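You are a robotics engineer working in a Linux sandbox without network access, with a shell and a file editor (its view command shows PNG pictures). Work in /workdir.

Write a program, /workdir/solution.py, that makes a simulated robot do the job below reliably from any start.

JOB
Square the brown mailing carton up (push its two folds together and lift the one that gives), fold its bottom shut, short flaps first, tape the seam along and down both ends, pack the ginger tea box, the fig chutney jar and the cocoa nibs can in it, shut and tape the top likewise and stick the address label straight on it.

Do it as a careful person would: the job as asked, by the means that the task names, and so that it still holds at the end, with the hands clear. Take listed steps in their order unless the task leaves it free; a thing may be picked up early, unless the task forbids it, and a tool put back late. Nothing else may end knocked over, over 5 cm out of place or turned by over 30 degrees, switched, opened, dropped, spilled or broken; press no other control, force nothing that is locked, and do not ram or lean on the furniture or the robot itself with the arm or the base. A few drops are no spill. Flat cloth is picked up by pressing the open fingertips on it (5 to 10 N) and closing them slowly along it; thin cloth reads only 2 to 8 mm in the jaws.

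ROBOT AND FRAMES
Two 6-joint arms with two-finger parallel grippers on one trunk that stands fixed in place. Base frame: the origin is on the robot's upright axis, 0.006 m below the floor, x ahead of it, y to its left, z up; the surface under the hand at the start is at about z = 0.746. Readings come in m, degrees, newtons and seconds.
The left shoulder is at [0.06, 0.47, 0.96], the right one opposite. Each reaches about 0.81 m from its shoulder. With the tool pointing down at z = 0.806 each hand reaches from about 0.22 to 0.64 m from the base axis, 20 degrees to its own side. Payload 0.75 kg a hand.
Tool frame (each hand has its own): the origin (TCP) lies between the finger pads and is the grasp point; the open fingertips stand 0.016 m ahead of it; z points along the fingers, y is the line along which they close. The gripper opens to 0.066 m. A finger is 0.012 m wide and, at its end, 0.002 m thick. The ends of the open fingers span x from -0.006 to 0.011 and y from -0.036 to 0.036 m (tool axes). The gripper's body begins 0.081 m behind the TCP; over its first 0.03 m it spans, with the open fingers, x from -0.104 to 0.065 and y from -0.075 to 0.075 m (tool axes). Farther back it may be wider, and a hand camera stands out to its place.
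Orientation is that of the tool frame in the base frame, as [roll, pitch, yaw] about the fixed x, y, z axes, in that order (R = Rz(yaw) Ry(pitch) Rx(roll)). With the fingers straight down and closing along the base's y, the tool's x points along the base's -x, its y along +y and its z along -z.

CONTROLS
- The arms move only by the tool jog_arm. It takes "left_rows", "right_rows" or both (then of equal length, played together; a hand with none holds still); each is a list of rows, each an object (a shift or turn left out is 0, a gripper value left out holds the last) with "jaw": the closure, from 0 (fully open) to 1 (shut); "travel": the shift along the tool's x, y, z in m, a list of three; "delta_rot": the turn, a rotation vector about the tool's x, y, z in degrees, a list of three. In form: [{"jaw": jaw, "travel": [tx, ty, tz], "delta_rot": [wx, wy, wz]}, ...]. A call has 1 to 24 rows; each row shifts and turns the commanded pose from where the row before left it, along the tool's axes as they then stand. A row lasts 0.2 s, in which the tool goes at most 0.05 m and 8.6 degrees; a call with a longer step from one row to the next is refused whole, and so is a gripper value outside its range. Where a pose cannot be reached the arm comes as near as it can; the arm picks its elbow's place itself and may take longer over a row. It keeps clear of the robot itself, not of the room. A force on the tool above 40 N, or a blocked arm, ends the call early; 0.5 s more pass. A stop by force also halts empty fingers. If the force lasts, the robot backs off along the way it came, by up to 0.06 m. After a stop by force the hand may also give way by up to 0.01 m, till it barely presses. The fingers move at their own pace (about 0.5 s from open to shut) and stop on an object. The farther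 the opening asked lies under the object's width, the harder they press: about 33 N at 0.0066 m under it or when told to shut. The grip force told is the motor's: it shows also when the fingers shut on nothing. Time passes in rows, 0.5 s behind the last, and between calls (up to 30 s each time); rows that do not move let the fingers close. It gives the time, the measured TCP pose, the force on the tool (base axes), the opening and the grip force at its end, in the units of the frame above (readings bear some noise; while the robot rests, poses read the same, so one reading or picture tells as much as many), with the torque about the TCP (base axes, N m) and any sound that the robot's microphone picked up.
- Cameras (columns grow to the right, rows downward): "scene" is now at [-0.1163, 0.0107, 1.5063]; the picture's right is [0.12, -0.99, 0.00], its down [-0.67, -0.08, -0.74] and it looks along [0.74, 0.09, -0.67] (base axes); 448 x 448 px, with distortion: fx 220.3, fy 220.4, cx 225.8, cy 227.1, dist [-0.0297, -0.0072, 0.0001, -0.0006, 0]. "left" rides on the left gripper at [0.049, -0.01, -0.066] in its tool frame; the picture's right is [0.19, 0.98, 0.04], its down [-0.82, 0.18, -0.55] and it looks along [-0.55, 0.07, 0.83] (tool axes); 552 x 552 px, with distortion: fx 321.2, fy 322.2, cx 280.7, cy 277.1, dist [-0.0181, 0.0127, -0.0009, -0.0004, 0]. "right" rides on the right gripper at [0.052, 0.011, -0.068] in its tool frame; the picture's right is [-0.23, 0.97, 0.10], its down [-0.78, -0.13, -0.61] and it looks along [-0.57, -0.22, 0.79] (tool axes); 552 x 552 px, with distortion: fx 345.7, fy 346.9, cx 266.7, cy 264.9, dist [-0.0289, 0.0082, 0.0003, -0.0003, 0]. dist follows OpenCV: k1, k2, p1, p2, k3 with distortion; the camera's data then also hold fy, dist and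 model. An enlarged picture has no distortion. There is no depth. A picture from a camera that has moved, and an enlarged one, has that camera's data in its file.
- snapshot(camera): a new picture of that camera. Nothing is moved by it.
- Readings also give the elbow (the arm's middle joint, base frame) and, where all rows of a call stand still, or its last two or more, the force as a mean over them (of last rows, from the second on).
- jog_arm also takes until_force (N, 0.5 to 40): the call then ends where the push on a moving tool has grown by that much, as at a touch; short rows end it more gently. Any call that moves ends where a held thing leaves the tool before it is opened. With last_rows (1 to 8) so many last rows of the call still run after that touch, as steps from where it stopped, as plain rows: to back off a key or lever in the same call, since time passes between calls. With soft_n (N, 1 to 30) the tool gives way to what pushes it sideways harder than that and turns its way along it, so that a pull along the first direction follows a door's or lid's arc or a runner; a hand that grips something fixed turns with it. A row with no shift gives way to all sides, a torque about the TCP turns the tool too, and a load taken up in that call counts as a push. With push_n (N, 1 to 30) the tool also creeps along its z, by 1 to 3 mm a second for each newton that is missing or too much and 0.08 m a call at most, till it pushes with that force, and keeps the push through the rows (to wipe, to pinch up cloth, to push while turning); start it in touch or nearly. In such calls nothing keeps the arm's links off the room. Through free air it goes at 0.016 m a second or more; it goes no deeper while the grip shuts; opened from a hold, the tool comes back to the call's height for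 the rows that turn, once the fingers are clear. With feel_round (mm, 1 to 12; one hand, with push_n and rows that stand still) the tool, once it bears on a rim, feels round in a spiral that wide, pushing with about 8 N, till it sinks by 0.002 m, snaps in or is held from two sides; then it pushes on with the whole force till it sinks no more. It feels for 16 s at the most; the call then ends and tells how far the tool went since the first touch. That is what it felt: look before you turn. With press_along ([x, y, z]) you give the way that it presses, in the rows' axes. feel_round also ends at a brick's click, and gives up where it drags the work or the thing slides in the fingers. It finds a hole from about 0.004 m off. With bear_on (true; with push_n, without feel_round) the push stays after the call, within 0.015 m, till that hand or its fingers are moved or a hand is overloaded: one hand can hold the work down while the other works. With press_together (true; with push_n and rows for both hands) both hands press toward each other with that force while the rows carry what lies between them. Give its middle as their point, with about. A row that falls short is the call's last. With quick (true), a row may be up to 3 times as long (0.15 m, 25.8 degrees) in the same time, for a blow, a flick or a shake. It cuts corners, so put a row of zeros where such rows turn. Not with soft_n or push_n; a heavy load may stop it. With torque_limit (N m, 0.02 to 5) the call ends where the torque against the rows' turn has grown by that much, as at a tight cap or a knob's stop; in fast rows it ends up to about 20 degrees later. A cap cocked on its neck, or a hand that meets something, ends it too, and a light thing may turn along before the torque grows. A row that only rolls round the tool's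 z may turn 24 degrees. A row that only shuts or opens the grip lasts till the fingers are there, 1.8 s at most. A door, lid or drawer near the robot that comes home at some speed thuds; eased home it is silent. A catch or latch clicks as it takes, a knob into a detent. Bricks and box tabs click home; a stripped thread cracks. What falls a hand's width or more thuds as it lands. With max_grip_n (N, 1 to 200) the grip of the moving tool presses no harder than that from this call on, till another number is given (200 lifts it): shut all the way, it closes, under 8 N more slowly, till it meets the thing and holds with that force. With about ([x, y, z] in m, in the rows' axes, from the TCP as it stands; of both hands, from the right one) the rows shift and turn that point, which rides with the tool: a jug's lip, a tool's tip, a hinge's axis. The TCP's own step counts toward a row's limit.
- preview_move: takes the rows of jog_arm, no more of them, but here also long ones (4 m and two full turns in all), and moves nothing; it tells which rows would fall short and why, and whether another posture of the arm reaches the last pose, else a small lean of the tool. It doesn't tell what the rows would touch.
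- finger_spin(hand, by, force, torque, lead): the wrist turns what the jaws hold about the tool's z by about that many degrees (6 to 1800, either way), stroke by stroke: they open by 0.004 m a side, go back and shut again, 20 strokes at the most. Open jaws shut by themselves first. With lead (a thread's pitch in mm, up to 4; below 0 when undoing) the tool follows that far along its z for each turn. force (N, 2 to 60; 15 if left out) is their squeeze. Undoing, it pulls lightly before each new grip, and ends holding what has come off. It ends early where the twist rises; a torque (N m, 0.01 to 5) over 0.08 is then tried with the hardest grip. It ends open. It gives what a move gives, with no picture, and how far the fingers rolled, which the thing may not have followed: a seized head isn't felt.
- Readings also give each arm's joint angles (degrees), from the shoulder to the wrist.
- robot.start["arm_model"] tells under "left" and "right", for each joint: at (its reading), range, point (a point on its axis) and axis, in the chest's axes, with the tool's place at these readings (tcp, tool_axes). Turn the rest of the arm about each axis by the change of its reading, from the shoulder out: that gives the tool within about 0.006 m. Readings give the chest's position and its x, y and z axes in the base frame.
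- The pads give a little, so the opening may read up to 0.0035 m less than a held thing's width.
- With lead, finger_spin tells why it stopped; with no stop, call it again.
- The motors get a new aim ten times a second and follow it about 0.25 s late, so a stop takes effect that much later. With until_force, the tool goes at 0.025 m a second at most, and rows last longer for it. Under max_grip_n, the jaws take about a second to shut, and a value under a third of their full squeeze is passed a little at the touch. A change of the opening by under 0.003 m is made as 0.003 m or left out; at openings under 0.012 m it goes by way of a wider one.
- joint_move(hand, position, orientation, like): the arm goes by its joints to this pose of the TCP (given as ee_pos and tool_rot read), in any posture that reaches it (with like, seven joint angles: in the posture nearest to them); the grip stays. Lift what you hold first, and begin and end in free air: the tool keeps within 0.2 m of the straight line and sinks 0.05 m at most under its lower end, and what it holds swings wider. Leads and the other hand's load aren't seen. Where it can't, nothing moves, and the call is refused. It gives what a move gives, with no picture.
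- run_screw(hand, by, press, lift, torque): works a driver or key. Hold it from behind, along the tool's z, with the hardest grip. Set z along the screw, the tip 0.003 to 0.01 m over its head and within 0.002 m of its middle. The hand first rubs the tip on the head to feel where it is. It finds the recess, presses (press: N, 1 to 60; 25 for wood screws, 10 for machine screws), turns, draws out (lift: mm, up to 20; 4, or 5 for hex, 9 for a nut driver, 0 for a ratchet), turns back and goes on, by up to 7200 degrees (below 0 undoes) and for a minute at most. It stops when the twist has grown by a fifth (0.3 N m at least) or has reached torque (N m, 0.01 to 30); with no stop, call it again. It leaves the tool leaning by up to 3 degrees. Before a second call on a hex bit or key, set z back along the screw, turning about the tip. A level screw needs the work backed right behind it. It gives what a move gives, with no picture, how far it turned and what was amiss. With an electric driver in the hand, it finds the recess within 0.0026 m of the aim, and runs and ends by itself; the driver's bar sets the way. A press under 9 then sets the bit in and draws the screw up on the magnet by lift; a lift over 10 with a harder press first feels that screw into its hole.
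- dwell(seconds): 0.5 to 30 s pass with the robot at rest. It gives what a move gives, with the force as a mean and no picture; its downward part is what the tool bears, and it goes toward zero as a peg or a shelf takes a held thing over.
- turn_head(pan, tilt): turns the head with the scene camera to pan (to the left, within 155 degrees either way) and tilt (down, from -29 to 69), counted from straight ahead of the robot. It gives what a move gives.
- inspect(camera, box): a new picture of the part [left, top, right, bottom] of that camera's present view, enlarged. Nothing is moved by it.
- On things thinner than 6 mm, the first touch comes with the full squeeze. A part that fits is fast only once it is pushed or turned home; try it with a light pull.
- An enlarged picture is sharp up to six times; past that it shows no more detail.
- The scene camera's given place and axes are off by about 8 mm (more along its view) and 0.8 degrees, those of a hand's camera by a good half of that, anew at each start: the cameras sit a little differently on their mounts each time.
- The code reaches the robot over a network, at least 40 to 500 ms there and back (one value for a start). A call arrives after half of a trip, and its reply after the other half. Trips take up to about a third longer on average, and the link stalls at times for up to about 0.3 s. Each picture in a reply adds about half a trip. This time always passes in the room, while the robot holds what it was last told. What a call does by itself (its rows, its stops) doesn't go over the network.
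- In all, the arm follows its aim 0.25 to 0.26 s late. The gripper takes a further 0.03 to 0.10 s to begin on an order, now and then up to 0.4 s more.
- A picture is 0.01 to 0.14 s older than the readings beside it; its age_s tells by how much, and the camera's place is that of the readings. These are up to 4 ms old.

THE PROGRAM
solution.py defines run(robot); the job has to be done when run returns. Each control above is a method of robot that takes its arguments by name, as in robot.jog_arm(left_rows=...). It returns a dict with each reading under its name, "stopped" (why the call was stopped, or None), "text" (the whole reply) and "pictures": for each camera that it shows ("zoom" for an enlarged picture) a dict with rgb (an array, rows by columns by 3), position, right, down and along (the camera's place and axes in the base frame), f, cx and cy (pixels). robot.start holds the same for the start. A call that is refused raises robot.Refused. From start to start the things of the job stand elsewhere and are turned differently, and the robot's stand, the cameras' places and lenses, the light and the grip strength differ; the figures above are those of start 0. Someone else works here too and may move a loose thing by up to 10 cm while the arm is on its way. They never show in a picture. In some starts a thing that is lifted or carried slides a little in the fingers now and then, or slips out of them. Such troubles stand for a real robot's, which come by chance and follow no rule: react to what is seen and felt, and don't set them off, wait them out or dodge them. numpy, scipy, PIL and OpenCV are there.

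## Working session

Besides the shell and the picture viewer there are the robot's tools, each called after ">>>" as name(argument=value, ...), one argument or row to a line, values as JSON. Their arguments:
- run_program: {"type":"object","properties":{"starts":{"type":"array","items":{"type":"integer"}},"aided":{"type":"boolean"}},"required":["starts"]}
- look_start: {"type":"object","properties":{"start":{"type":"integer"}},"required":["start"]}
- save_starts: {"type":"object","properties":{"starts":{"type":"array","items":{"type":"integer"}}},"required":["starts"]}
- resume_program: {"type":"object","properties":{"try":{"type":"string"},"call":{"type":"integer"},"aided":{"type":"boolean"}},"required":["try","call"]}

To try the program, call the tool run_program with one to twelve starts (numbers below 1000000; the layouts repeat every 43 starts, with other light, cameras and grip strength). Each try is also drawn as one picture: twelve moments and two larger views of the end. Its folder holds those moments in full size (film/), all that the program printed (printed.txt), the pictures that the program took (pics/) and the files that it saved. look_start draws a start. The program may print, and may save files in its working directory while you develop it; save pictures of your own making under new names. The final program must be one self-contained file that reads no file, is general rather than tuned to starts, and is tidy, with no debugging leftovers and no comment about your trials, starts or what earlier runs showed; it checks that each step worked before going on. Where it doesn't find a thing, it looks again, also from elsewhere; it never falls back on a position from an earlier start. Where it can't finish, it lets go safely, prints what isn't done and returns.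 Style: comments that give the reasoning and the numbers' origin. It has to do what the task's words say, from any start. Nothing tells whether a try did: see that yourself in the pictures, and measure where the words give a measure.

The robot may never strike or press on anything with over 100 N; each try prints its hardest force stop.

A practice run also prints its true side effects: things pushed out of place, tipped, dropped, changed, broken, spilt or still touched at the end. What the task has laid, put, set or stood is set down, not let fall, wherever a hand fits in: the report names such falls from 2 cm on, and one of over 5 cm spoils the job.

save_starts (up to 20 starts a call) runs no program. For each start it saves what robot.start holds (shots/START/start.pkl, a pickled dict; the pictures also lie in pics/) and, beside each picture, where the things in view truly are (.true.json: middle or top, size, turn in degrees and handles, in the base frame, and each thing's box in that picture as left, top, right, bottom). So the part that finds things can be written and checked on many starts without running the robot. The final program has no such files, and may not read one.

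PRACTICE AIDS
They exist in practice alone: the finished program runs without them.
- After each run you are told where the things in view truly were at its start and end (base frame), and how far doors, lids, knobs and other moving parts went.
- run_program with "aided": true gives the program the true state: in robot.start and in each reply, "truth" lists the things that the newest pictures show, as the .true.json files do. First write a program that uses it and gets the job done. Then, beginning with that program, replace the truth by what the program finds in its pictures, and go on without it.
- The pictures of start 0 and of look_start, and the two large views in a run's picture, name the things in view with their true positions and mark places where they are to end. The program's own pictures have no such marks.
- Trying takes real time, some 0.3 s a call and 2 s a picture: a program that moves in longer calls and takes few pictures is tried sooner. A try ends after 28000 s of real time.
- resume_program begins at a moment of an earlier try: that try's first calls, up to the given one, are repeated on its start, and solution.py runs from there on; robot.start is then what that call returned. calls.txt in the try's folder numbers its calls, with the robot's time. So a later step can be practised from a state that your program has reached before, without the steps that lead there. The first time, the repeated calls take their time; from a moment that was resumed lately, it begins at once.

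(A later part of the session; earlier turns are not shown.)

```bash
cd /workdir; cat src/6_scene.py src/8_plan.py; cat dev/dev.py; cat tools/x.sh tools/mk.sh tools/lg.py
```

```text
# ---------------------------------------------------------------------------- finding things

# Postures in which each hand's camera looks at the middle of the table from 0.2 to 0.3 m, with
# all joints as different as can be, so that their errors can be told apart.
LOOKOUTS = {
    'left': [(-57, 7, 101, 32, 52, 117), (-70, 1, 145, 93, 48, -5), (-61, 8, 112, -37, 36, -45),
             (-35, -20, 144, -68, 30, -71), (-56, 6, 123, -148, -24, -148),
             (2, 6, 137, 120, -72, -153), (-34, 7, 104, 143, -52, 63)],
    'right': [(-22, 7, 134, 59, 81, 11), (-1, 2, 116, 11, 58, -134), (-31, -12, 143, -122, -35, -96),
              (40, 8, 98, -154, -64, -80), (55, -3, 145, -117, 34, -4),
              (40, -20, 143, -18, 53, 81), (49, 7, 107, 148, -80, 137)]}
# High up and to the side, where an arm hides nothing from the scene camera.
PARKS = {'left': (.3, .47, 1.06), 'right': (.25, -.65, 1.08)}
# An outline that is really there lies on edges for at least this share of its length.
SURE = .66


class Scene:
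    """What is where on the table, as the cameras show it."""

    def __init__(self, rig):
        self.rig = rig
        self.table, self.seat, self.top = .742, Pose(), None     # until they are calibrated
        self.whole = None
        self.carton = self.gun = self.feeder = self.leaflet = None
        self.goods = []
        # Until the things are found, keep above anything as tall as the goods, and out of the
        # far middle of the table, where a leaflet stands up.
        self.unknown = [block(Pose(), (.1, -1.2, .5), (1.3, .8, .83)),
                        block(Pose(), (.55, -.7, .7), (1, .12, 1.02))]

    def blocks(self, *but):
        things = [self.carton, self.gun, self.feeder, self.leaflet, *self.goods]
        return self.unknown or [part for thing in things if thing not in but for part in thing.blocks()]

    def travel(self, arm, posture, width=None, but=()):
        top = block(Pose(), (0, -1.5, 0), (1.5, 1.5, self.table))
        self.rig.travel(arm, posture, [top, *BODY, *self.blocks(*but)], width)

    def park(self, arm):
        self.travel(arm, arm.solve([Pose(PARKS[arm.side], tool(0, 0))], 1)[0][0])

    def zoom(self, points):
        """The part of the scene camera's view that holds the points, enlarged six times at most."""
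        pixels = self.whole.project(np.reshape(points, (-1, 3)))
        size = len(self.whole.rgb)
        half = np.clip(np.ptp(pixels, axis=0).max() / 2 + 7, size / 12, size / 2)
        middle = np.clip((pixels.min(0) + pixels.max(0)) / 2, half, size - half)
        box = np.rint([*middle - half, *middle + half]).astype(int).tolist()
        view = View(self.rig.call('inspect', camera='scene', box=box)['pictures']['zoom'])
        view.camera = view.camera @ self.seat
        for arm in self.rig.arms:
            middles, radii = arm.balls(arm.read + arm.offset, load=NOTHING)
            view.hide(BODY, middles[0], radii)
        return view

    def hand_view(self, arm):
        view = View(self.rig.call('inspect', camera=arm.side, box=[16, 16, 536, 536])['pictures']['zoom'])
        view.camera = arm.camera(view.camera, arm.read)
        middles, radii = arm.balls(arm.read + arm.offset, load=NOTHING)
        view.hide((), middles[0], radii)
        return view

    def thirds(self):
        """The table within the arms' reach, in three overlapping parts: frame and picture of each."""
        frames = [Pose((.44, y, self.table)) for y in (.12, -.22, -.58)]
        return [(frame, self.zoom(frame @ lattice((-.24, .26), (-.23, .23), (0,)))) for frame in frames]

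    def tour(self):
        """A shot from each lookout."""
        shots = []
        for arm in self.rig.arms:
            for posture in LOOKOUTS[arm.side]:
                self.travel(arm, vec(*posture))
                shots.append((self.hand_view(arm), arm, arm.read))
            self.park(arm)
        return shots

    def outline(self, thing, frame, reach, turned):
        yaw = {'yaw': turned} if thing.turned else {}
        return Outline(thing.model, frame, x=reach, y=reach, **yaw, **thing.sizes)

    def look(self, thing, frame, reach=.02, turned=8, arm=None):
        """How a thing is seen near `frame`, by the scene camera or by that of an arm."""
        outline = self.outline(thing, frame, reach, turned)
        return outline.fit([self.hand_view(arm) if arm else self.zoom(outline.extent)])

    def search(self, thing, parts):
        """Looks closely at the likeliest place in each part of the table, till the thing is there."""
        guesses = [self.outline(thing, Pose((*frame.p[:2], thing.pose.p[2]), thing.pose.R), .26,
                                thing.turned).fit([view]) for frame, view in parts]
        for guess in sorted(guesses, key=lambda guess: -guess.quality)[:3]:
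            seen = self.look(thing, guess.pose)
            if seen.quality > SURE:
                thing.seen = seen
                return True
        return False

    def find(self, thing, arm=None):
        """Looks for a thing where it should be, and failing that, round about."""
        seen = self.look(thing, thing.pose, arm=arm)
        if seen.quality < SURE:
            seen = self.look(thing, self.look(thing, thing.pose, .13, 40).pose)
        if seen.quality < SURE:
            raise Trouble(f'the {thing.name} is not to be seen as it should be')
        thing.seen = seen

    def on_table(self, points):
        """How far the outermost point lies within the part of the table that is known."""
        return min(cv2.pointPolygonTest(self.top, point[:2].tolist(), True) for point in points)

    def survey(self):
        """Calibrates cameras and arms, and finds the things."""
        for arm in self.rig.arms:
            self.rig.anchor(arm)
            self.park(arm)
        self.rig.call('turn_head', pan=-15, tilt=52)
        self.whole = View(self.rig.call('snapshot', camera='scene')['pictures']['scene'])
        parts = self.thirds()
        self.carton = Thing('carton', flat_carton, flat_room, standing(Z * self.table, -90), 50)
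        self.search(self.carton, parts)
        x, y, _ = (self.carton.pose.inverse() @ np.dstack([GROUND, 0 * GROUND[..., 0]])).transpose(2, 0, 1)
        relief = ramp(x, (-END, WIDTH - END, WIDTH + END), (.0075, .0128, .0128), 0, 0) * (abs(y) < TUBE)
        shots = [(view, None, None) for _, view in parts] + self.tour()
        self.table, self.seat, self.top = calibrate(shots, self.rig.arms, self.table, relief, self.rig.dice)

        facing = standing(Z * self.table, -90)
        self.carton.seen.pose = facing
        self.gun = Thing('tape gun', tape_gun, gun_room, facing.shifted(Z * GUN_HALF), 180)
        self.feeder = Thing('label feeder', feeder, feeder_room, facing, 80)
        self.leaflet = Thing('leaflet', leaflet, leaflet_room, Pose(facing.p), 30)
        self.goods = [
            Thing('ginger tea box', tea_box, goods_room, facing, 90,
                  length=(.075, .098), width=(.038, .052), height=(.052, .07)),
            Thing('cocoa nibs can', can, goods_room, facing, None, width=(.046, .062), height=(.062, .084)),
            Thing('fig chutney jar', jar, goods_room, facing, None, width=(.05, .054), height=(.064, .068))]
        parts = self.thirds()
        for thing in (self.carton, self.gun, self.feeder, self.leaflet, *self.goods):
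            if not self.search(thing, parts):
                raise Trouble(f'the {thing.name} is nowhere to be seen')
        self.unknown = []
# -------------------------------------------------------------------- choosing where to work

def points_in(blocks):
    return np.vstack([pose @ lattice(*[np.linspace(-h, h, 2 + int(h / .017)) for h in half])
                      for pose, half in blocks])


def gap_to(blocks, balls):
    return (distance_to(blocks, balls[:, :3]) - balls[:, 3]).min(initial=1)


def in_way(thing, balls):
    return gap_to(thing.blocks(), balls) < .008


def apart(a, b):
    """How far two places are from each other; a turn counts like the way of the carton's end."""
    return norm(a.p - b.p) + END * np.radians(abs(wrapped(a.yaw - b.yaw)))


def best_spot(scene, spots, cost, foot, shapes, needs, enough):
    """The spot for the carton with the most room and reach to spare, less its cost.

    Given in the spot's frame, the points `foot` have to be on the table and the blocks `shapes`
    have to be free; each of `needs` is an arm, the ways of which it has to manage one, its jaws'
    width and its load. Loose things in the way only count against a spot, as they can be moved.
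    Gives the pose, its margin, and the balls that carton and arms take up near the table.
    """
    loose = {scene.gun: .014, **{good: .0015 for good in scene.goods}}
    fixed, body = scene.blocks(scene.carton, *loose), points_in(shapes)
    best = SimpleNamespace(score=-1, margin=-1)
    for spot in sorted(spots, key=cost):
        least, points = max(best.score + cost(spot), -.002), spot @ body
        if least >= enough:
            break
        margin = min(enough, scene.on_table(spot @ foot) + .01, distance_to(fixed, points).min() + .01,
                     distance_to(BODY, points[body[:, 2] > .02]).min(initial=1))
        balls = [np.column_stack([points, np.zeros(len(points))])]
        for arm, ways, width, load in needs:
            if margin > least:
                choice = arm.choose(spot @ ways, BODY + fixed, enough=enough, width=width, load=load)
                margin = min(margin, choice.margin)
                middles, radii = arm.balls(choice.path, width, load)
                balls += [np.column_stack([posture, radii]) for posture in middles]
        if margin > least:
            balls = np.vstack(balls)
            balls = balls[balls[:, 2] - balls[:, 3] < scene.table + .11]
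            score = margin - cost(spot) - sum(bother for thing, bother in loose.items() if in_way(thing, balls))
            if score > best.score:
                best = SimpleNamespace(pose=spot, score=score, margin=margin, balls=balls)
    if best.margin < -.002:
        raise Trouble('there is no spot with room enough to work on the carton')
    return best


def rolling_needs(arms, start, roll, end):
    return [*zip(arms, rolling(start @ roll[0], end @ roll[1], roll[2]), (WIDE, 0), (NOTHING, NOTHING))]


def working_spot(scene):
    """Where the standing carton is folded, taped, turned over, packed and labelled. The tape gun
    leaves the least choice: it needs the seam some 0.17 m to the left of the right shoulder."""
    left, right = arms = scene.rig.arms
    grasp, needs = SAGGED, []
    for rim in (BOTTOM_UP, UPRIGHT):
        needs += [(right, [sum(taping(rim, grasp).values(), [])], .022, carried(GUN_BALLS, grasp)),
                  (left, cornering(rim), 0, NOTHING), (left, straddling(rim), WIDE, NOTHING)]
        needs += [(arm, [sweeping(short_flap, rim, side, count=3) + sweeping(long_flap, rim, side, count=3)],
                   WIDE, NOTHING) for arm, side in zip(arms, (-1, 1))]
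    needs += rolling_needs(arms, Pose(), LAY_DOWN, ON_ITS_SIDE) + rolling_needs(arms, ON_ITS_SIDE, SET_UPRIGHT, Pose())
    needs += [(right, [packing(good.name, packing_grasps(good)[0])], WIDE, NOTHING) for good in scene.goods]
    spots = [standing((x, y, scene.table), yaw) for x, y, yaw in
             lattice(np.arange(.32, .47, .015), np.arange(-.32, -.1, .015), range(-96, -60, 4))]
    return best_spot(scene, spots, lambda spot: 0, lattice((-END, END), (-SIDE, SIDE), (0,)),
                     [block(Pose(), (-END, -SIDE - .02, 0), (END, TUBE - .015, .18))], needs, AMPLE)


def dragging():
    """For each hand, ways to press on the flat carton near its fold."""
    return [[[above(pose, .09), pose] for pose in (touching((x, 0, z), tool(yaw, tilt), HEEL, -6 * Z)
                                                   for yaw, tilt in angles)]
            for x, z, angles in ((.03 - END, .008, ((0, 20), (20, 35))), (.17, .012, ((90, 0), (180, 0), (0, 0))))]


def flat_spot(scene, turns, shapes, needs):
    """The best spot among those to which the flat carton can slide straight, with one of `turns`."""
    here, flat = scene.carton.pose, flat_room(None)
    fixed, body = scene.feeder.blocks() + scene.leaflet.blocks(), points_in(flat)

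    def swept(spot):
        return np.vstack([pose @ body for pose in here.toward(spot, (0, .33, .66, 1))])

    def cost(spot):
        return 0 if spot is here else .005 + .03 * apart(spot, here)

    least = min(.006, distance_to(fixed, here @ body).min() - .001)
    spots = [standing(here.p + (x, y, 0), here.yaw + yaw)
             for x, y, yaw in lattice(np.arange(-.12, .1, .015), np.arange(-.09, .22, .015), turns)]
    spots = [here] + [spot for spot in spots if distance_to(fixed, swept(spot)).min() > least]
    best = best_spot(scene, spots, cost, lattice((-END, END + .05), (-WALL / 2, WALL / 2), (0,)), flat + shapes, needs, .013)
    best.balls = np.vstack([best.balls, np.pad(swept(best.pose), ((0, 0), (0, 1)))])
    return best


def opening_spot(scene):
    """Where the flat carton can be squared up, and then be taken between the hands."""
    arms = scene.rig.arms
    needs = [(arm, [way], WIDE, NOTHING) for arm, way in zip(arms, opening())]
    needs += [(arm, [way[:4] for way in ways], *bulk)
              for arm, ways, *bulk in rolling_needs(arms, Pose(X * .015), STAND_UP, Pose())]
    return flat_spot(scene, np.arange(-104, -75, 7) - scene.carton.pose.yaw,
                     [block(Pose(), (-END - .06, -TUBE, .05), (END + WIDTH, TUBE, WIDTH))], needs)


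def places_for(scene, good, keep_clear, carton):
    """Free places for an article, outside the balls `keep_clear`. Those come first from which the
    right hand can pack it while the carton takes up the blocks `carton`."""
    right, others = scene.rig.right, scene.blocks(good)
    radius = norm(good.blocks()[0][1][:2]) if good.turned else good.seen.width / 2
    ranked = []
    for point in lattice(np.arange(.24, .66, .02), np.arange(-.6, .4, .02), (scene.table,)):
        column = point + np.outer((0, .03, .06), Z)
        place = standing(point, atan2(*(point - right.shoulder.p)[1::-1]))
        if (scene.on_table([point]) > .03 and distance_to(BODY + others, column).min() > radius + .02
                and gap_to(good.blocks(place), keep_clear) > .02):
            far = norm(point - right.shoulder.p)
            margin = -1 if far > .72 else right.choose(descents(place, packing_grasps(good)), width=WIDE, load=NOTHING,
                                                       blocks=BODY + carton + scene.blocks(good, scene.carton)).margin
            ranked.append((.001 * far - np.clip(margin, .003, .015), place))
    ranked.sort(key=lambda entry: entry[0])
    return [place @ standing(ZERO, yaw) for _, place in ranked for yaw in range(0, 360, 180 if good.turned else 60)]

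# ======================================================================== development only
import pickle, time, io, base64, sys, types
np.set_printoptions(precision=4, suppress=True, linewidth=170)
_G = globals()
class _P(pickle.Pickler):
    def persistent_id(s, o):
        if isinstance(o, Spy): return ('robot',)
        if isinstance(o, (type, types.FunctionType)) and _G.get(o.__name__) is o and o.__module__ == Pose.__module__: return ('g', o.__name__)
def dumps(o):
    f = io.BytesIO(); _P(f, 4).dump(o); return f.getvalue()
def loads(b, robot=None):
    class U(pickle.Unpickler):
        def persistent_load(s, i): return robot if i[0] == 'robot' else _G[i[1]]
    return U(io.BytesIO(b)).load()
class Spy:
    """counts calls, keeps the truth"""
    def __init__(s, robot, n=0):
        s._r, s.n, s.start, s.Refused, s.T, s.t, s.last = robot, n, robot.start, robot.Refused, {}, 0, robot.start
        s.see(robot.start)
    def see(s, r):
        s.t = r.get('t', s.t)
        if 'left_ee_pos' in r: s.last = r
        for t in r.get('truth') or []: s.T[t['name'].replace('brown mailing ', '').replace('carton ', '')] = dict(t, n=s.n)
        for l in r['text'].split('\n'):
            if 'reach' in l or l and not l.startswith(('left', 'right', 'chest', 'head', 't:', 'taken', 'stops so')) and 'times; it has' not in l: print('   TXT', s.n, l[:160])
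        return r
    def __getattr__(s, k):
        if k.startswith('__'): raise AttributeError(k)
        def f(**kw):
            s.n += 1
            return s.see(getattr(s._r, k)(**kw))
        return f
LOG = []
_play = Rig.play
def _logged_play(s, paths, *a, **k):
    try: return _play(s, paths, *a, **k)
    finally:
        for arm in paths: LOG.append((s.robot.n, arm.side, arm.motors, arm.read, arm.slide, arm.push, arm.q - arm.offset, arm.weight, s.robot.last.get(arm.side + '_force')))
Rig.play = _logged_play
def drawn(o, view):
    im = view.rgb.copy(); m = view.hidden > 0; im[m] = im[m] * .75 + np.uint8([0, 0, 50]); px = view.project(o.corners(o.best, view.camera.p)[1])[0]
    for _, closed, a, b in o.lines:
        p = px[a:b + 1]; d = np.diff(p, axis=0)
        if not closed or (p[:-1, 1] * d[:, 0] - p[:-1, 0] * d[:, 1]).sum() > 0: cv2.polylines(im, [np.int32(np.clip(p, -2000, 2000) * 16)], False, (0, 255, 0), 1, cv2.LINE_AA, 4)
    return im
def truth_of(T, name):
    """true (place, yaw, sizes) of a thing as the models count them"""
    if name == 'carton':
        y = T['inside']['yaw']; return T['back wall']['centre'] - heading(y) * .1503, y, None
    if name == 'tape gun': t = T['red tape gun']; return t['centre'], t['yaw'], None
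    if name == 'label feeder': t = T['address label']; return t['centre'] + .026 * heading(t['yaw'] + 90), t['yaw'], None
    if name == 'leaflet': t = T['leaflet']; return t['centre'] - heading(t['yaw'] + 90) * .092, t['yaw'] + 90, None
    t = T[name]; return t['centre'], t['yaw'], t['size']
SHOTS = []
def shot(job, name, centre, half=.16, models=()):
    """a scene zoom with models [(pose, lines)] drawn on it"""
    v = job.scene.zoom(centre + half * .7 * lattice(*[(-1, 1)] * 3)); im = v.rgb.copy()
    for pose, lines in models:
        for _, l in lines: cv2.polylines(im, [np.int32(np.clip(v.project(pose @ np.array(l, float)), -2000, 2000) * 16)], False, (0, 255, 0), 1, cv2.LINE_AA, 4)
    cv2.imwrite('s%03d_%s.jpg' % (job.rig.robot.n, name), im[..., ::-1])
    SHOTS.append((job.rig.robot.n, name, v, job.left.pose, job.right.pose, dict(job.rig.robot.T))); open('shots.pkl', 'wb').write(dumps(SHOTS)); return v
def hshot(job, arm, name, target, directions, dist=.22, half=.09):
    """a hand camera's enlarged picture of a point, from one of the (yaw, tilt) directions"""
    ways = [[Pose(target - dist * (tool(y, t + 33) @ Z) - tool(y, t) @ vec(.05, 0, -.067), tool(y, t))] for y, t in directions] + [[Pose(target - dist * (tool(y, t + 33) @ Z) - tool(y, t + 66, 180) @ vec(.05, 0, -.067), tool(y, t + 66, 180))] for y, t in directions]
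    if directions: job.enter(arm, ways)
    v = job.scene.hand_view(arm); c = v.project(target) * 520 / len(v.rgb) + 16; h = min(250, max(46, half * v.scale(target))); c = np.clip(c, h, 552 - h)
    im = job.rig.call('inspect', camera=arm.side, box=np.int32([*c - h, *c + h]).tolist())['pictures']['zoom']['rgb']; cv2.imwrite('s%03d_%s.jpg' % (job.rig.robot.n, name), im[..., ::-1])
def ck(job, k, name='x'): open('ck%02d%s_%d.pkl' % (k, name, job.rig.robot.n), 'wb').write(dumps((job, job.rig.robot.n, job.rig.robot.T, k)))
def mm(v): return np.round(1000 * np.asarray(v)).astype(int)
def gun_truth(job):
    T = job.rig.robot.T; F = job.scene.carton.pose; G = job.right.pose @ job.grasp.inverse(); t = T['red tape gun']
    c = G.inverse() @ vec(*t['centre']); h = G.inverse() @ vec(*t['handles'][0]) - vec(-.094, -.018, 0); r = c + (c - h) * 1.5 * vec(0, 1, 1)
    return 'centre %s handle %s roller %s wall %s' % (mm(c), mm(h), mm(F.inverse() @ (G @ (ROLLER + r))), mm(F.inverse() @ vec(*T['left wall']['centre']))[:2])
#!/bin/bash
# x.sh checkpoint [LAST] < extra code: dev build with extra code, and a dry run
cd /workdir; (cat dev/go.py; echo "LAST = ${2:-99}"; cat) > /tmp/x.py; tools/mk.sh /tmp/x.py $1; OMP_NUM_THREADS=1 tools/dry.py 16 | tail -${3:-3}
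#!/bin/bash
# mk.sh [dev script] [checkpoint]: builds solution.py; without arguments the final program
cd /workdir; python3 - "$@" <<'P'
import sys,glob,base64,zlib
s='\n\n'.join(open(f).read().strip('\n')+'\n' for f in sorted(glob.glob('src/*.py')))
if len(sys.argv)>1:
    s+=open('dev/dev.py').read()
    if len(sys.argv)>2: s+="\nSTATE=%r\n"%base64.b64encode(zlib.compress(open(sys.argv[2],'rb').read())).decode()
    s+=open(sys.argv[1]).read()
open('solution.py','w').write(s)
P
python3 -m py_compile solution.py
#!/usr/bin/env python3
# lg.py run checkpoint first last: the hands' logged places in the carton's frame
import sys; sys.path.insert(0,'/workdir/tools'); from lab import *
import glob
R=sorted(glob.glob('/workdir/runs/%s*'%sys.argv[1]))[-1]; ck=sys.argv[2] if '/' in sys.argv[2] else glob.glob(R+'/ck%02d_*'%int(sys.argv[2]))[0]
job,n,T,k=loads(open(ck,'rb').read()); F=job.scene.carton.pose; Fi=F.inverse(); print(R,F.p,F.yaw)
for n,side,motors,read,slide,push,q,w,force in pickle.load(open(R+'/log.pkl','rb')):
    if int(sys.argv[3])<=n<=int(sys.argv[4]):
        a=getattr(job,side); P=lambda q:Fi@a.pose_at(q+a.offset)
        print(n,side[0],'aim',np.round(1000*(P(q)@a.point),1),'off',np.round(1000*(P(read)@a.point-P(q)@a.point),1),'motors',np.round(1000*(P(motors)@a.point-P(q)@a.point)),'rot',np.round(twist_of(P(read).R@P(q).R.T),1),'push',np.round(Fi.R@push,1),'felt',np.round(-Fi.R@force,1))
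```

```bash
cd /workdir; ls runs/073_start16; tools/lg.py 073 17 276 300; echo; ls runs/072*; tools/lg.py 072 17 270 300 | head -40; ls runs | tail -12
```

```text
calls.txt
ck16_273.pkl
ck17_276.pkl
film
film.png
fit269_0.jpg
fit276_0.jpg
fits.pkl
log.pkl
pics
printed.txt
solution.py
/workdir/runs/073_start16 [ 0.3594 -0.2118  0.7373] -75.6766510928852
277 l aim [-57.1  -0.8 203.2] off [ 1.1 -1.8 -0.2] motors [2. 3. 9.] rot [ 0.1 -0.1  0.2] push [0. 0. 0.] felt [13.3  6.4 -1. ]
278 l aim [-57.1  -0.8 113.2] off [-3.4  2.1 -3.6] motors [ -9.   2. -28.] rot [-0.   0.4  1.1] push [  0.   0. -12.] felt [ -4.5  -2.4 -13.8]
280 r aim [162.9   0.  138. ] off [0.1 1.7 0.5] motors [1. 3. 4.] rot [0.3 0.3 0.4] push [0. 0. 0.] felt [-1.3 -1.4 -0.1]
282 r aim [122.9  -0.   64. ] off [-5.9 -0.9 -3.3] motors [-20.  14.  19.] rot [-0.3  1.   0.8] push [-3. -0.  0.] felt [-4.9 -2.6 10.7]
283 r aim [120.4   0.   64. ] off [-3.5 -0.8 -2.9] motors [-20.  14.  19.] rot [-0.3  0.6  0.8] push [-3. -0.  0.] felt [-5.5 -1.4 10.6]
284 r aim [102.9   0.  118. ] off [-3.2  0.9 -0.5] motors [-6.  7.  7.] rot [0.3 0.6 0.1] push [-1. -0. -3.] felt [-6.4  8.5  4.5]
285 r aim [ 30.   0. 118.] off [-3.3  0.3 -0.5] motors [-8.  6.  7.] rot [0.5 0.7 0.4] push [-1. -0. -3.] felt [-8.4  6.1  3.3]
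286 l aim [-97.1  -0.8 153.2] off [-0.2 -2.1 -0.7] motors [ 2.  2. 30.] rot [ 0.3 -0.1  0.1] push [0. 0. 0.] felt [-13.9  -4.2   5.3]
287 l aim [-81.7  63.3 151.8] off [-0.9 -0.6  1.9] motors [ 4.  0. 10.] rot [ 0.4 -0.1  0.1] push [0. 0. 0.] felt [14.9  6.6 -3.9]
288 l aim [-66.7  63.3 111.8] off [-2.3  3.  -2. ] motors [ -4.  -0. -31.] rot [0.2 0.3 1.2] push [  0.   0. -15.] felt [ 20.3   6.2 -20.6]
289 r aim [-50.   0. 118.] off [-2.5 -2.2 -1.8] motors [-10.   3.   5.] rot [0.  0.7 0.4] push [-1. -0. -3.] felt [-10.1   6.5   3.6]
290 r aim [-100.    0.  118.] off [-3.1 -3.3 -2.9] motors [-10.   2.   5.] rot [-0.   0.8  0.2] push [-1. -0. -3.] felt [-14.    4.8   3.4]
292 r aim [-122.9   -0.    86. ] off [ 2.7  0.6 22.3] motors [11.  1. 18.] rot [ 1.2 -2.   1.7] push [2.7 0.  0. ] felt [-7.1  5.3 -8. ]
293 r aim [-120.9   -0.    58. ] off [-3.9  8.9 45. ] motors [13.  1. 15.] rot [ 2.7 -2.7  4.4] push [2.7 0.  0. ] felt [ 22.8  -1.9 -23.9]
294 r aim [-118.4   -0.    58. ] off [-6.6  8.5 44.2] motors [ 9.  4. 33.] rot [ 3.  -1.9  4.1] push [2.7 0.  0. ] felt [ 26.9  -3.6 -15. ]
295 r aim [-115.9   -0.    58. ] off [-9.1  9.1 45.5] motors [10.  5. 33.] rot [ 3.4 -0.9  3.9] push [2.7 0.  0. ] felt [ 30.6  -5.5 -16.9]
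296 r aim [-113.4    0.    58. ] off [-9.8  9.3 46.7] motors [10.  5. 32.] rot [ 3.5 -0.5  4. ] push [2.7 0.  0. ] felt [ 29.9  -5.3 -17.5]
297 r aim [-110.9   -0.    58. ] off [-11.3   9.6  47.2] motors [10.  5. 32.] rot [ 3.6 -0.1  4. ] push [2.7 0.  0. ] felt [ 30.6  -5.9 -19. ]
298 r aim [-108.4    0.    58. ] off [-12.    9.3  47.9] motors [10.  5. 32.] rot [ 3.7 -0.   4. ] push [2.7 0.  0. ] felt [ 28.1  -4.5 -18.6]
299 r aim [-105.9   -0.    58. ] off [-13.3   8.7  48.8] motors [10.  5. 32.] rot [3.8 0.1 3.8] push [2.7 0.  0. ] felt [ 30.4  -4.9 -19.3]
300 r aim [-103.4    0.    58. ] off [-14.9   9.4  49.9] motors [10.  5. 32.] rot [4.  0.4 4.1] push [2.7 0.  0. ] felt [ 30.7  -2.7 -20.8]

calls.txt
ck16_273.pkl
film
film.png
fit269_0.jpg
fit276_0.jpg
fits.pkl
log.pkl
pics
printed.txt
solution.py
062_start16
063_start16
064_start16
065_start16
066_start16
067_start16
068_start16
069_start16
070_start16
071_start16
072_start16
073_start16Traceback (most recent call last):
  File "/workdir/tools/lg.py", line 5, in <module>
    R=sorted(glob.glob('/workdir/runs/%s*'%sys.argv[1]))[-1]; ck=sys.argv[2] if '/' in sys.argv[2] else glob.glob(R+'/ck%02d_*'%int(sys.argv[2]))[0]
                                                                                                        ~~~~~~~~~~~~~~~~~~~~~~~~~~~~~~~~~~~~~~~~~^^^
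IndexError: list index out of range
```

```bash
cd /workdir; ls runs/073_start16/film; grep -n -A22 "== 17" runs/064_start16/printed.txt | head -40; for r in 065 066 067 068 069 070 071 072; do echo == $r; cut -c1-150 runs/${r}_start16/printed.txt | head -30; done
```

```text
00_809s.png
01_809s.png
02_854s.png
03_854s.png
04_854s.png
05_854s.png
06_899s.png
07_899s.png
08_899s.png
09_899s.png
10_905s.png
11_905s.png
== 065
  133 enter left 0.020 #1 [ -57.   36.   62.  129.  -39. -117.]
  135 enter right 0.020 #0 [  32.  -31.  123.  -38.   40. -152.]
140 aim [166.   0. 210.] is [164.   2. 211.] true centre in gun [ 6. -0.  2.] 92 w 0.0218 F [-1. -1. -0.]
142 aim [151.   0. 125.] is [151.   2. 127.] true centre in gun [ 6. -0.  2.] 93 w 0.0218 F [ 2.  0. -3.]
144 aim [121.   0. 125.] is [120.   3. 126.] true centre in gun [6. 1. 2.] 93 w 0.0218 F [-12.   8.   9.]
   TXT 145 heard: rip, rip
146 aim [118.   0. 175.] is [113.   6. 177.] true centre in gun [6. 1. 2.] 93 w 0.0222 F [-7. -3. 13.]
148 aim [123.   0. 183.] is [117.   4. 186.] true centre in gun [6. 1. 3.] 94 w 0.0218 F [-0. -1. 12.]
150 aim [114.   0. 192.] is [116.  -2. 189.] true centre in gun [7. 0. 3.] 92 w 0.0218 F [-5.  7. 11.]
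   TXT 151 heard: rip, rip
152 aim [ 35.   0. 192.] is [ 43.   4. 196.] true centre in gun [5. 4. 3.] 90 w 0.0226 F [-8.  4.  2.]
  153 enter left 0.020 #0 [ -43.   48.   57.  105.  -64. -132.]
   TXT 156 heard: rip, rip, rip
157 aim [-80.   0. 192.] is [-73.   2. 193.] true centre in gun [4. 4. 3.] 89 w 0.0226 F [-12.   4.   3.]
   TXT 158 heard: rip, rip
159 aim [-114.   -0.  192.] is [-113.   -2.  188.] true centre in gun [5. 3. 3.] 89 w 0.0226 F [-15.   6.   6.]
161 aim [-123.   -0.  187.] is [-121.   -1.  186.] true centre in gun [5. 3. 3.] 89 w 0.0226 F [-19.   6.   5.]
   TXT 162 heard: rip
163 aim [-126.   -0.  180.] is [-115.   -3.  183.] true centre in gun [5. 3. 3.] 88 w 0.0222 F [-20.   7.   5.]
   TXT 164 heard: rip
165 aim [-126.    0.  124.] is [-106.    0.  148.] true centre in gun [-3. 13.  5.] 78 w 0.0261 F [  5.  -3. -12.]
167 aim [-130.   -0.  122.] is [-98.   5. 154.] true centre in gun [-5. 15.  6.] 78 w 0.0273 F [ 16.  -5. -15.]
169 aim [-166.    0.  125.] is [-141.    8.  151.] true centre in gun [-5. 16.  6.] 78 w 0.0285 F [-18.   6.  -7.]
   TXT 170 heard: snap
171 aim [-166.    0.  230.] is [-163.   -3.  226.] true centre in gun [10. -5. 10.] 87 w 0.0218 F [ 1. -0. 10.]
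173 aim [ 84.   0. 230.] is [ 85.   3. 230.] true centre in gun [11. -5.  9.] 87 w 0.0218 F [10. -7. -2.]
== 066
  133 enter left 0.020 #1 [ -57.   36.   62.  129.  -39. -117.]
  135 enter right 0.011 #0 [ 32. -31. 123. 142. -40.  28.]
140 aim [166.   0. 210.] is [165.   2. 207.] true centre in gun [6. 1. 2.] 92 w 0.0218
142 aim [151.   0. 125.] is [151.   1. 126.] true centre in gun [ 6. -1.  2.] 92 w 0.0218
144 aim [123.   0. 125.] is [120.   5. 126.] true centre in gun [6. 1. 3.] 93 w 0.0218
   TXT 145 heard: rip, rip
146 aim [123.   0. 180.] is [117.   7. 184.] true centre in gun [4. 1. 2.] 94 w 0.0218
148 aim [121.  -0. 196.] is [107.   5. 198.] true centre in gun [7. 0. 3.] 93 w 0.0218
150 aim [104.  -0. 194.] is [ 90.   4. 198.] true centre in gun [7. 0. 2.] 93 w 0.0218
   TXT 151 heard: rip
152 aim [ 89.   0. 192.] is [ 77.   6. 198.] true centre in gun [7. 0. 2.] 94 w 0.0218
   TXT 153 heard: rip, rip
154 aim [ 30.  -0. 192.] is [ 19.   6. 198.] true centre in gun [6. 1. 2.] 94 w 0.0218
  155 enter left 0.020 #0 [ -43.   48.   57.  105.  -64. -132.]
   TXT 158 heard: rip, rip, rip
159 aim [-80.  -0. 191.] is [-91.   5. 196.] true centre in gun [ 6. -0.  3.] 93 w 0.0218
   TXT 160 heard: rip
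161 aim [-126.    0.  192.] is [-142.   -2.  180.] true centre in gun [ 5. -1.  3.] 91 w 0.0218
163 aim [-148.    0.  189.] is [-161.   -0.  179.] true centre in gun [ 6. -2.  3.] 91 w 0.0218
165 aim [-146.   -0.  172.] is [-154.   -1.  162.] true centre in gun [ 5. -0.  3.] 91 w 0.0218
167 aim [-126.   -0.  163.] is [-124.   -4.  155.] true centre in gun [ 5. -1.  5.] 90 w 0.0218
169 aim [-126.   -0.  120.] is [-123.   -4.  112.] true centre in gun [ 5. -1.  5.] 90 w 0.0218
171 aim [-130.    0.  118.] is [-133.   -3.  121.] true centre in gun [ 6. -4.  5.] 90 w 0.0222
173 aim [-166.   -0.  125.] is [-163.   -4.  121.] true centre in gun [ 6. -4.  5.] 90 w 0.0222
175 aim [-166.    0.  230.] is [-163.   -1.  225.] true centre in gun [ 5. -3.  5.] 90 w 0.0222
   TXT 176 heard: snap
177 aim [ 84.   0. 230.] is [ 84.   2. 228.] true centre in gun [ 7. -3.  5.] 90 w 0.0222
  178 enter right 0.020 #0 [ -9.   5. 142. 115. -14. -93.]
  184 look tape gun(hand) q0.83 (0.434 -0.574 -36) moved [ 3. -1.]  err [1. 3.] 0 
  185 look carton q0.70 (0.354 -0.216 -76) moved [-1. -5.] rim=0.172 skew=91.2 near=78.1 far=67.2
== 067
== 6 start_tape n=133 t=391
  133 enter left 0.020 #1 [ -57.   36.   62.  129.  -39. -117.]
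  135 enter right 0.011 #0 [ 32. -31. 123. 142. -40.  28.]
   TXT 140 heard: rip
   TXT 141 heard: rip, rip, rip
  142 enter left 0.020 #0 [ -43.   48.   57.  105.  -64. -132.]
   TXT 145 heard: rip, rip, rip
   TXT 146 heard: rip, rip
146 None aim [-116    0  192] is [-111    1  192] w 0.0218 F [-20.   7.   5.] wall [-111   -2  126]
148 edge aim [-134    0  174] is [-132   -1  171] w 0.0218 F [ 4. -1. -2.] wall [-110   -2  126]
{'name': 'red tape gun', 'centre': [0.302, -0.013, 1.034], 'size': [0.307, 0.125, 0.058], 'yaw': -75.0, 'tilt': 90, 'foot_top_z': [0.888, 1.179], 'han
149 None aim [-126    0  173] is [-124   -2  169] w 0.0218 F [27. -8.  2.] wall [-108   -2  126]
151 z6_f1 aim [-156    0  174] is [-152   -2  170] w 0.0218 F [-25.   9.  10.] wall [-108   -2  126]
   TXT 152 heard: rip
152 None aim [-126    0  173] is [-120   -4  173] w 0.0218 F [27. -8.  2.] wall [-108   -2  126]
154 z6_f3 aim [-156    0  174] is [-154   -2  172] w 0.0218 F [-26.   9.   8.] wall [-107   -3  126]
155 None aim [-126    0  173] is [-114   -4  174] w 0.0222 F [25. -8.  3.] wall [-104   -3  126]
157 z6_f5 aim [-156    0  174] is [-153   -2  171] w 0.0222 F [-18.   7.   7.] wall [-104   -3  126]
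158 None aim [-126    0  163] is [-114   -2  164] w 0.0222 F [25. -9.  4.] wall [-104   -3  126]
160 z16_f3 aim [-156    0  163] is [-152   -2  161] w 0.0222 F [-25.   8.   8.] wall [-104   -3  126]
161 None aim [-126    0  149] is [-114   -3  150] w 0.0222 F [25. -9.  4.] wall [-104   -3  126]
163 z30_f3 aim [-156    0  150] is [-153   -3  146] w 0.0222 F [-25.   9.   7.] wall [-104   -3  126]
   TXT 164 heard: rip
164 None aim [-126    0  149] is [-112   -4  151] w 0.0222 F [ 26. -10.   5.] wall [-101   -3  126]
166 z30_f5 aim [-156    0  150] is [-153   -2  147] w 0.0222 F [-25.   9.   8.] wall [-101   -3  126]
   TXT 167 heard: rip
167 None aim [-126    0  124] is [-109   -4  128] w 0.0222 F [ 7. -0. -0.] wall [-101   -3  126]
169 run aim [-156    0  125] is [-153   -3  121] w 0.0222 F [-25.   7.   6.] wall [-100   -3  126]
== 068
  133 enter left 0.020 #1 [ -57.   36.   62.  129.  -39. -117.]
  135 enter right 0.020 #0 [  32.  -29.  119.  -36.   44. -154.]
139 aim [126   0 122] is [123   4 123] w 0.0218 wall [-113   -4  126] -75.0
141 aim [124   0 124] is [121   4 125] w 0.0218 wall [-113   -4  126] -75.0
   TXT 142 heard: rip
143 aim [122   0 128] is [119   3 128] w 0.0218 wall [-113   -4  126] -75.0
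   TXT 144 heard: rip
144 aim [102   0 192] is [ 97   1 191] w 0.0218 wall [-113   -4  126] -75.0
   TXT 145 heard: rip
146 aim [ 99   0 190] is [ 95   1 191] w 0.0218 wall [-113   -4  126] -75.0
   TXT 147 heard: rip, rip
147 aim [ 30   0 190] is [ 28   0 190] w 0.0218 wall [-113   -4  126] -75.0
  148 enter left 0.014 #3 [ -46.   52.   50.  106.  -56. -137.]
   TXT 151 heard: rip, rip, rip
152 aim [-85   0 192] is [-88   0 189] w 0.0218 wall [-110   -2  126] -76.0
154 aim [-88   0 190] is [-92   0 189] w 0.0218 wall [-110   -2  126] -76.0
   TXT 155 heard: rip
156 aim [-91   0 187] is [-95   1 189] w 0.0218 wall [-110   -2  126] -76.0
157 aim [-126    0  169] is [-119   -5  169] w 0.0218 wall [-110   -2  126] -76.0
159 aim [-124    0  166] is [-118   -6  166] w 0.0218 wall [-110   -2  126] -76.0
   TXT 160 heard: rip
161 aim [-122    0  163] is [-116   -6  163] w 0.0218 wall [-110   -2  126] -76.0
   TXT 162 heard: rip
162 aim [-120    0  134] is [-113   -6  136] w 0.0222 wall [-110   -2  126] -76.0
164 aim [-118    0  131] is [-112   -6  133] w 0.0222 wall [-110   -2  126] -76.0
   TXT 165 heard: snap
166 aim [-116    0  128] is [-110   -6  130] w 0.0226 wall [-110   -2  126] -76.0
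168 aim [-114    0  124] is [-109   -5  129] w 0.0226 wall [-110   -2  126] -76.0
170 aim [-112    0  121] is [-107   -5  127] w 0.0226 wall [-109   -2  126] -76.0
172 aim [-110    0  118] is [-105   -5  125] w 0.023 wall [-109   -2  126] -76.0
== 069
  133 enter left 0.020 #1 [ -57.   36.   62.  129.  -39. -117.]
  135 enter right 0.020 #0 [  32.  -29.  119.  -36.   44. -154.]
139 aim [126   0 122] is [123   4 124] w 0.0218 wall [-113   -4  126] -75.0
140 aim [126   0 130] is [121   3 129] w 0.0218 wall [-113   -4  126] -75.0
   TXT 141 heard: rip
141 aim [124   0 132] is [119   4 132] w 0.0218 wall [-113   -4  126] -75.0
   TXT 142 heard: rip
142 aim [104   0 192] is [ 99  -1 191] w 0.0218 wall [-113   -4  126] -75.0
143 aim [ 96   0 191] is [ 92   0 191] w 0.0218 wall [-113   -4  126] -75.0
   TXT 144 heard: rip
144 aim [ 93   0 190] is [ 91   1 191] w 0.0218 wall [-113   -4  126] -75.0
   TXT 145 heard: rip, rip
145 aim [ 30   0 190] is [ 27   1 190] w 0.0218 wall [-113   -4  126] -75.0
  146 enter left 0.014 #3 [ -46.   52.   50.  106.  -56. -137.]
   TXT 149 heard: rip, rip, rip
   TXT 150 heard: rip
150 aim [-85   0 192] is [-89  -1 189] w 0.0218 wall [-110   -2  126] -75.0
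151 aim [-93   0 191] is [-97  -1 189] w 0.0218 wall [-110   -2  126] -75.0
   TXT 152 heard: rip
152 aim [-96   0 190] is [-100    0  190] w 0.0218 wall [-110   -2  126] -75.0
   TXT 153 heard: rip
153 aim [-126    0  173] is [-122   -5  175] w 0.0218 wall [-110   -2  126] -75.0
154 aim [-126    0  165] is [-120   -4  165] w 0.0218 wall [-110   -2  126] -75.0
155 aim [-124    0  162] is [-120   -5  162] w 0.0218 wall [-110   -2  126] -75.0
156 aim [-122    0  159] is [-118   -5  158] w 0.0218 wall [-110   -2  126] -75.0
157 aim [-120    0  156] is [-116   -4  155] w 0.0218 wall [-110   -2  126] -75.0
   TXT 158 heard: rip
158 aim [-118    0  153] is [-115   -4  152] w 0.0218 wall [-110   -2  126] -75.0
   TXT 159 heard: rip
159 aim [-117    0  142] is [-114   -4  142] w 0.0222 wall [-110   -2  126] -75.0
== 070
== 15 take_gun n=267 t=810
  267 enter right 0.020 #1 [-11.  -2. 135. -12.  35.  36.]
  269 look tape gun(hand) q0.81 (0.434 -0.579 -38) moved [ 1. -1.]  err [1. 1.] 0 
== 16 tape n=272 t=822
  272 enter left 0.020 #1 [ -57.   40.   68.  116.  -33. -102.]
  274 enter right 0.020 #0 [ 32. -26. 131. 133. -33.  40.]
   TXT 282 heard: rip, snap, rip
   TXT 283 heard: rip, rip
   TXT 284 heard: rip, rip
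  285 enter left 0.014 #5 [ -45.   54.   60.   98.  -54. -122.]
   TXT 288 heard: rip, rip, rip, rip
   TXT 289 heard: rip, rip, rip
   TXT 290 heard: rip
   TXT 291 heard: rip
   TXT 292 heard: rip
   TXT 293 heard: snap, rip, snap
== 17 nop n=296 t=910
== 18 lay_gun n=296 t=910
  296 enter right 0.019 #0 [-14.   2. 125.  -8.  39.  27.]
   TXT 297 right hand out of reach, approached as far as the arm can: row 23 (row 23: the arm can't take that pose from this posture; short by 0.01 m 
  303 look tape gun(hand) q0.83 (0.432 -0.574 -34) moved [ 1. -1.]  err [0. 2.] -0 
  304 look carton q0.71 (0.363 -0.212 -75) moved [4. 0.] rim=0.101 skew=92.2
        true tilt 90 yaw -75.0 mid [ 0.36  -0.212  0.789] front [0.434, -0.189, 0.789] bbf=90 btf=90 bw=90 fbf=90 ftf=90 lbf=90 ltf=90 lw=90 rbf=90 rt
  305 enter right 0.020 #0 [  -6.   14.  108. -155.  -69.   57.]
== 071
  272 enter left 0.020 #1 [ -57.   40.   68.  116.  -33. -102.]
  274 enter right 0.020 #0 [ 32. -26. 131. 133. -33.  40.]
277 near is [164   1 137] centre [-5 -1 12] handle [ -1   0 -11] roller [160 -46 140] wall [-113   -2]
279 touch is [122   1  48] centre [-4  1 12] handle [ -1  -1 -10] roller [125 -45  52] wall [-113   -2]
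281 up is [120   0  53] centre [-4  0 11] handle [ -1  -2 -10] roller [124 -42  58] wall [-113   -2]
283 up is [120  -1  60] centre [-4  1 11] handle [ -1  -1 -10] roller [125 -43  64] wall [-113   -2]
285 up is [120   0  69] centre [-4  1 12] handle [  0  -1 -10] roller [125 -45  73] wall [-113   -2]
287 up is [120   0  78] centre [-4  1 11] handle [ -1  -1 -10] roller [125 -42  82] wall [-113   -2]
289 up is [120   1  85] centre [-4  1 11] handle [ -1  -1 -10] roller [125 -42  90] wall [-113   -2]
291 up is [118   1  95] centre [-4  2 12] handle [ 0 -1 -9] roller [125 -43 100] wall [-113   -2]
293 up is [113   4 106] centre [-4  0 11] handle [ -1  -1 -10] roller [115 -38 110] wall [-113   -2]
== 072
== 15 take_gun n=267 t=810
  267 enter right 0.020 #0 [-17.   8. 118.   0.  53.  21.]
  269 look tape gun(hand) q0.87 (0.434 -0.579 -38) moved [ 1. -1.]  err [1. 1.] 0 
== 16 gauge_gun n=273 t=825
  273 enter right 0.020 #4 [-13. -27. 116.  49.  56. 143.]
TROUBLE the tape gun is not to be seen in the hand [('g', 1838), ('gauge_gun', 1640)]
```

```bash
cd /workdir; python3 -c "
import cv2
im=cv2.imread('runs/073_start16/film/11_905s.png'); print(im.shape); h=im.shape[0]; s=h/448
c=im[int(140*s):int(320*s),int(60*s):int(340*s)]; cv2.imwrite('/tmp/a.png',cv2.resize(c,None,fx=4/s,fy=4/s,interpolation=cv2.INTER_CUBIC))"; tools/lg.py 070 16 285 296; ls runs/070_start16; cat tools/lab.py
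```

```text
(400, 640, 3)
/workdir/runs/070_start16 [ 0.3594 -0.2118  0.7373] -75.6766510928852
285 l aim [-97.1  -0.8 153.2] off [ 0.4 -1.8  0.3] motors [ 2.  2. 30.] rot [ 0.2 -0.1  0.2] push [0. 0. 0.] felt [-13.   -3.8   5.2]
286 l aim [-81.7  63.3 151.8] off [-0.9 -0.7 -0.9] motors [-0.  1.  4.] rot [0.1 0.2 0.1] push [0. 0. 0.] felt [-0.5  0.2 -3. ]
287 l aim [-66.7  63.3 111.8] off [-2.5  2.3 -2. ] motors [ -4.  -0. -31.] rot [0.3 0.3 0.8] push [  0.   0. -15.] felt [ 20.2   6.8 -21.6]
288 r aim [-50.  -0. 118.] off [-3.5 -0.9  0.9] motors [-10.   2.   5.] rot [0.1 0.7 0.7] push [-1. -0. -3.] felt [-11.7   5.7   0.7]
289 r aim [-100.    0.  118.] off [-4.3 -1.4  0.6] motors [-10.   2.   5.] rot [0.1 0.8 0.8] push [-1. -0. -3.] felt [-14.3   4.7   2. ]
291 r aim [-122.9   -0.    86. ] off [-4.9 -8.  -0.7] motors [11.  1. 18.] rot [0.2 0.6 0.3] push [2.7 0.  0. ] felt [-10.6   6.1   4.1]
292 r aim [-120.9   -0.    58. ] off [-6.5 -6.7  1.1] motors [13.  1. 15.] rot [0.4 1.  0.5] push [2.7 0.  0. ] felt [11.9 -1.2 -1.1]
293 r aim [-120.9   -0.    56. ] off [-7.7 -8.4  3.9] motors [16.  5. 25.] rot [0.3 0.3 1.1] push [3. 0. 0.] felt [23.8 -3.1  2.2]
295 r aim [100.   0. 158.] off [-3.1  0.2 -2.2] motors [ 1.  5. 13.] rot [-0.1  0.1  0.6] push [0. 0. 0.] felt [ 7.5 -9.4  0.2]
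296 l aim [-66.7  63.3 161.8] off [-1.4 -3.2 -1.8] motors [ 3. -1. 38.] rot [0.2 0.2 0.2] push [0. 0. 0.] felt [0.2 0.4 5.6]
calls.txt
ck16_272.pkl
ck17_296.pkl
ck18_296.pkl
ck19_304.pkl
film
film.png
fit269_0.jpg
fit303_0.jpg
fit304_0.jpg
fits.pkl
log.pkl
pics
printed.txt
s309_rightend.jpg
s310_box.jpg
s311_leaf.jpg
s312_feed.jpg
shots.pkl
solution.py
import sys,time,pickle; sys.path.insert(0,'/workdir/tools'); import dry
globals().update({k:v for k,v in dry.load().items() if k[:2]!='__'})
ALL='16 2 43 44 89 90 91 92 93 51 9 96 97 55'.split()
def cal(st):
    z,p,R,off=pickle.load(open(f'/tmp/cal{st}.pkl','rb')); return z,Pose(p,R)
def zoom(D,fix,P,r):
    w=View(D['scene'],fix); u,v=w.project(P); h=w.focal*r/((P-w.camera.p)@w.camera.R[:,2]); return View(dry.synth(D,[u-h,v-h,u+h,v+h]),fix)
def sheet(ims,cols,size=None,out='/tmp/m.png'):
    ims=[cv2.resize(i,(size,size),interpolation=cv2.INTER_AREA) if size else i for i in ims]; ims+=[0*ims[0]]*(-len(ims)%cols)
    cv2.imwrite(out,np.vstack([np.hstack(ims[i:i+cols]) for i in range(0,len(ims),cols)])[...,::-1])
def plane(view,F,half,n=448,tick=.02):
    a=np.linspace(-half,half,n); G=np.stack([*np.meshgrid(a,-a),np.zeros((n,n))],-1)
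    im=cv2.remap(view.rgb,view.project(F@G).astype(np.float32),None,1)
    for x in np.arange(-20,21)*tick:
        for y in np.arange(-20,21)*tick: cv2.circle(im,(round((x+half)/2/half*(n-1)),round((half-y)/2/half*(n-1))),3 if x==y==0 else 1,(0,255,0),-1)
    return im
def why(a,way,blocks=None,other=None,**bulk):
    out=[]
    for bend in(1,-1):
        q,m=a.solve(way,bend); span=norm(a.links(q)[1]-a.shoulder.p,axis=1); mo=q-a.offset; tl=np.minimum(mo-JOINT_LOW,JOINT_HIGH-mo); i,j=np.unravel_index(tl.argmin(),tl.shape); c=a.clearance(q,BODY if blocks is None else blocks,other,**bulk)
        out.append((min(m,c.min()),f'bend{bend:+d} span {span.max():.3f}@{span.argmax()} joint{j+1} left {tl.min():.0f}@{i} q5 {np.abs(q[:,4]).min():.0f}@{np.abs(q[:,4]).argmin()} leap {np.abs(np.diff(q,axis=0)).max(initial=0):.0f} clear {c.min():.3f}@{c.argmin()}'))
    return max(out)[1]
```

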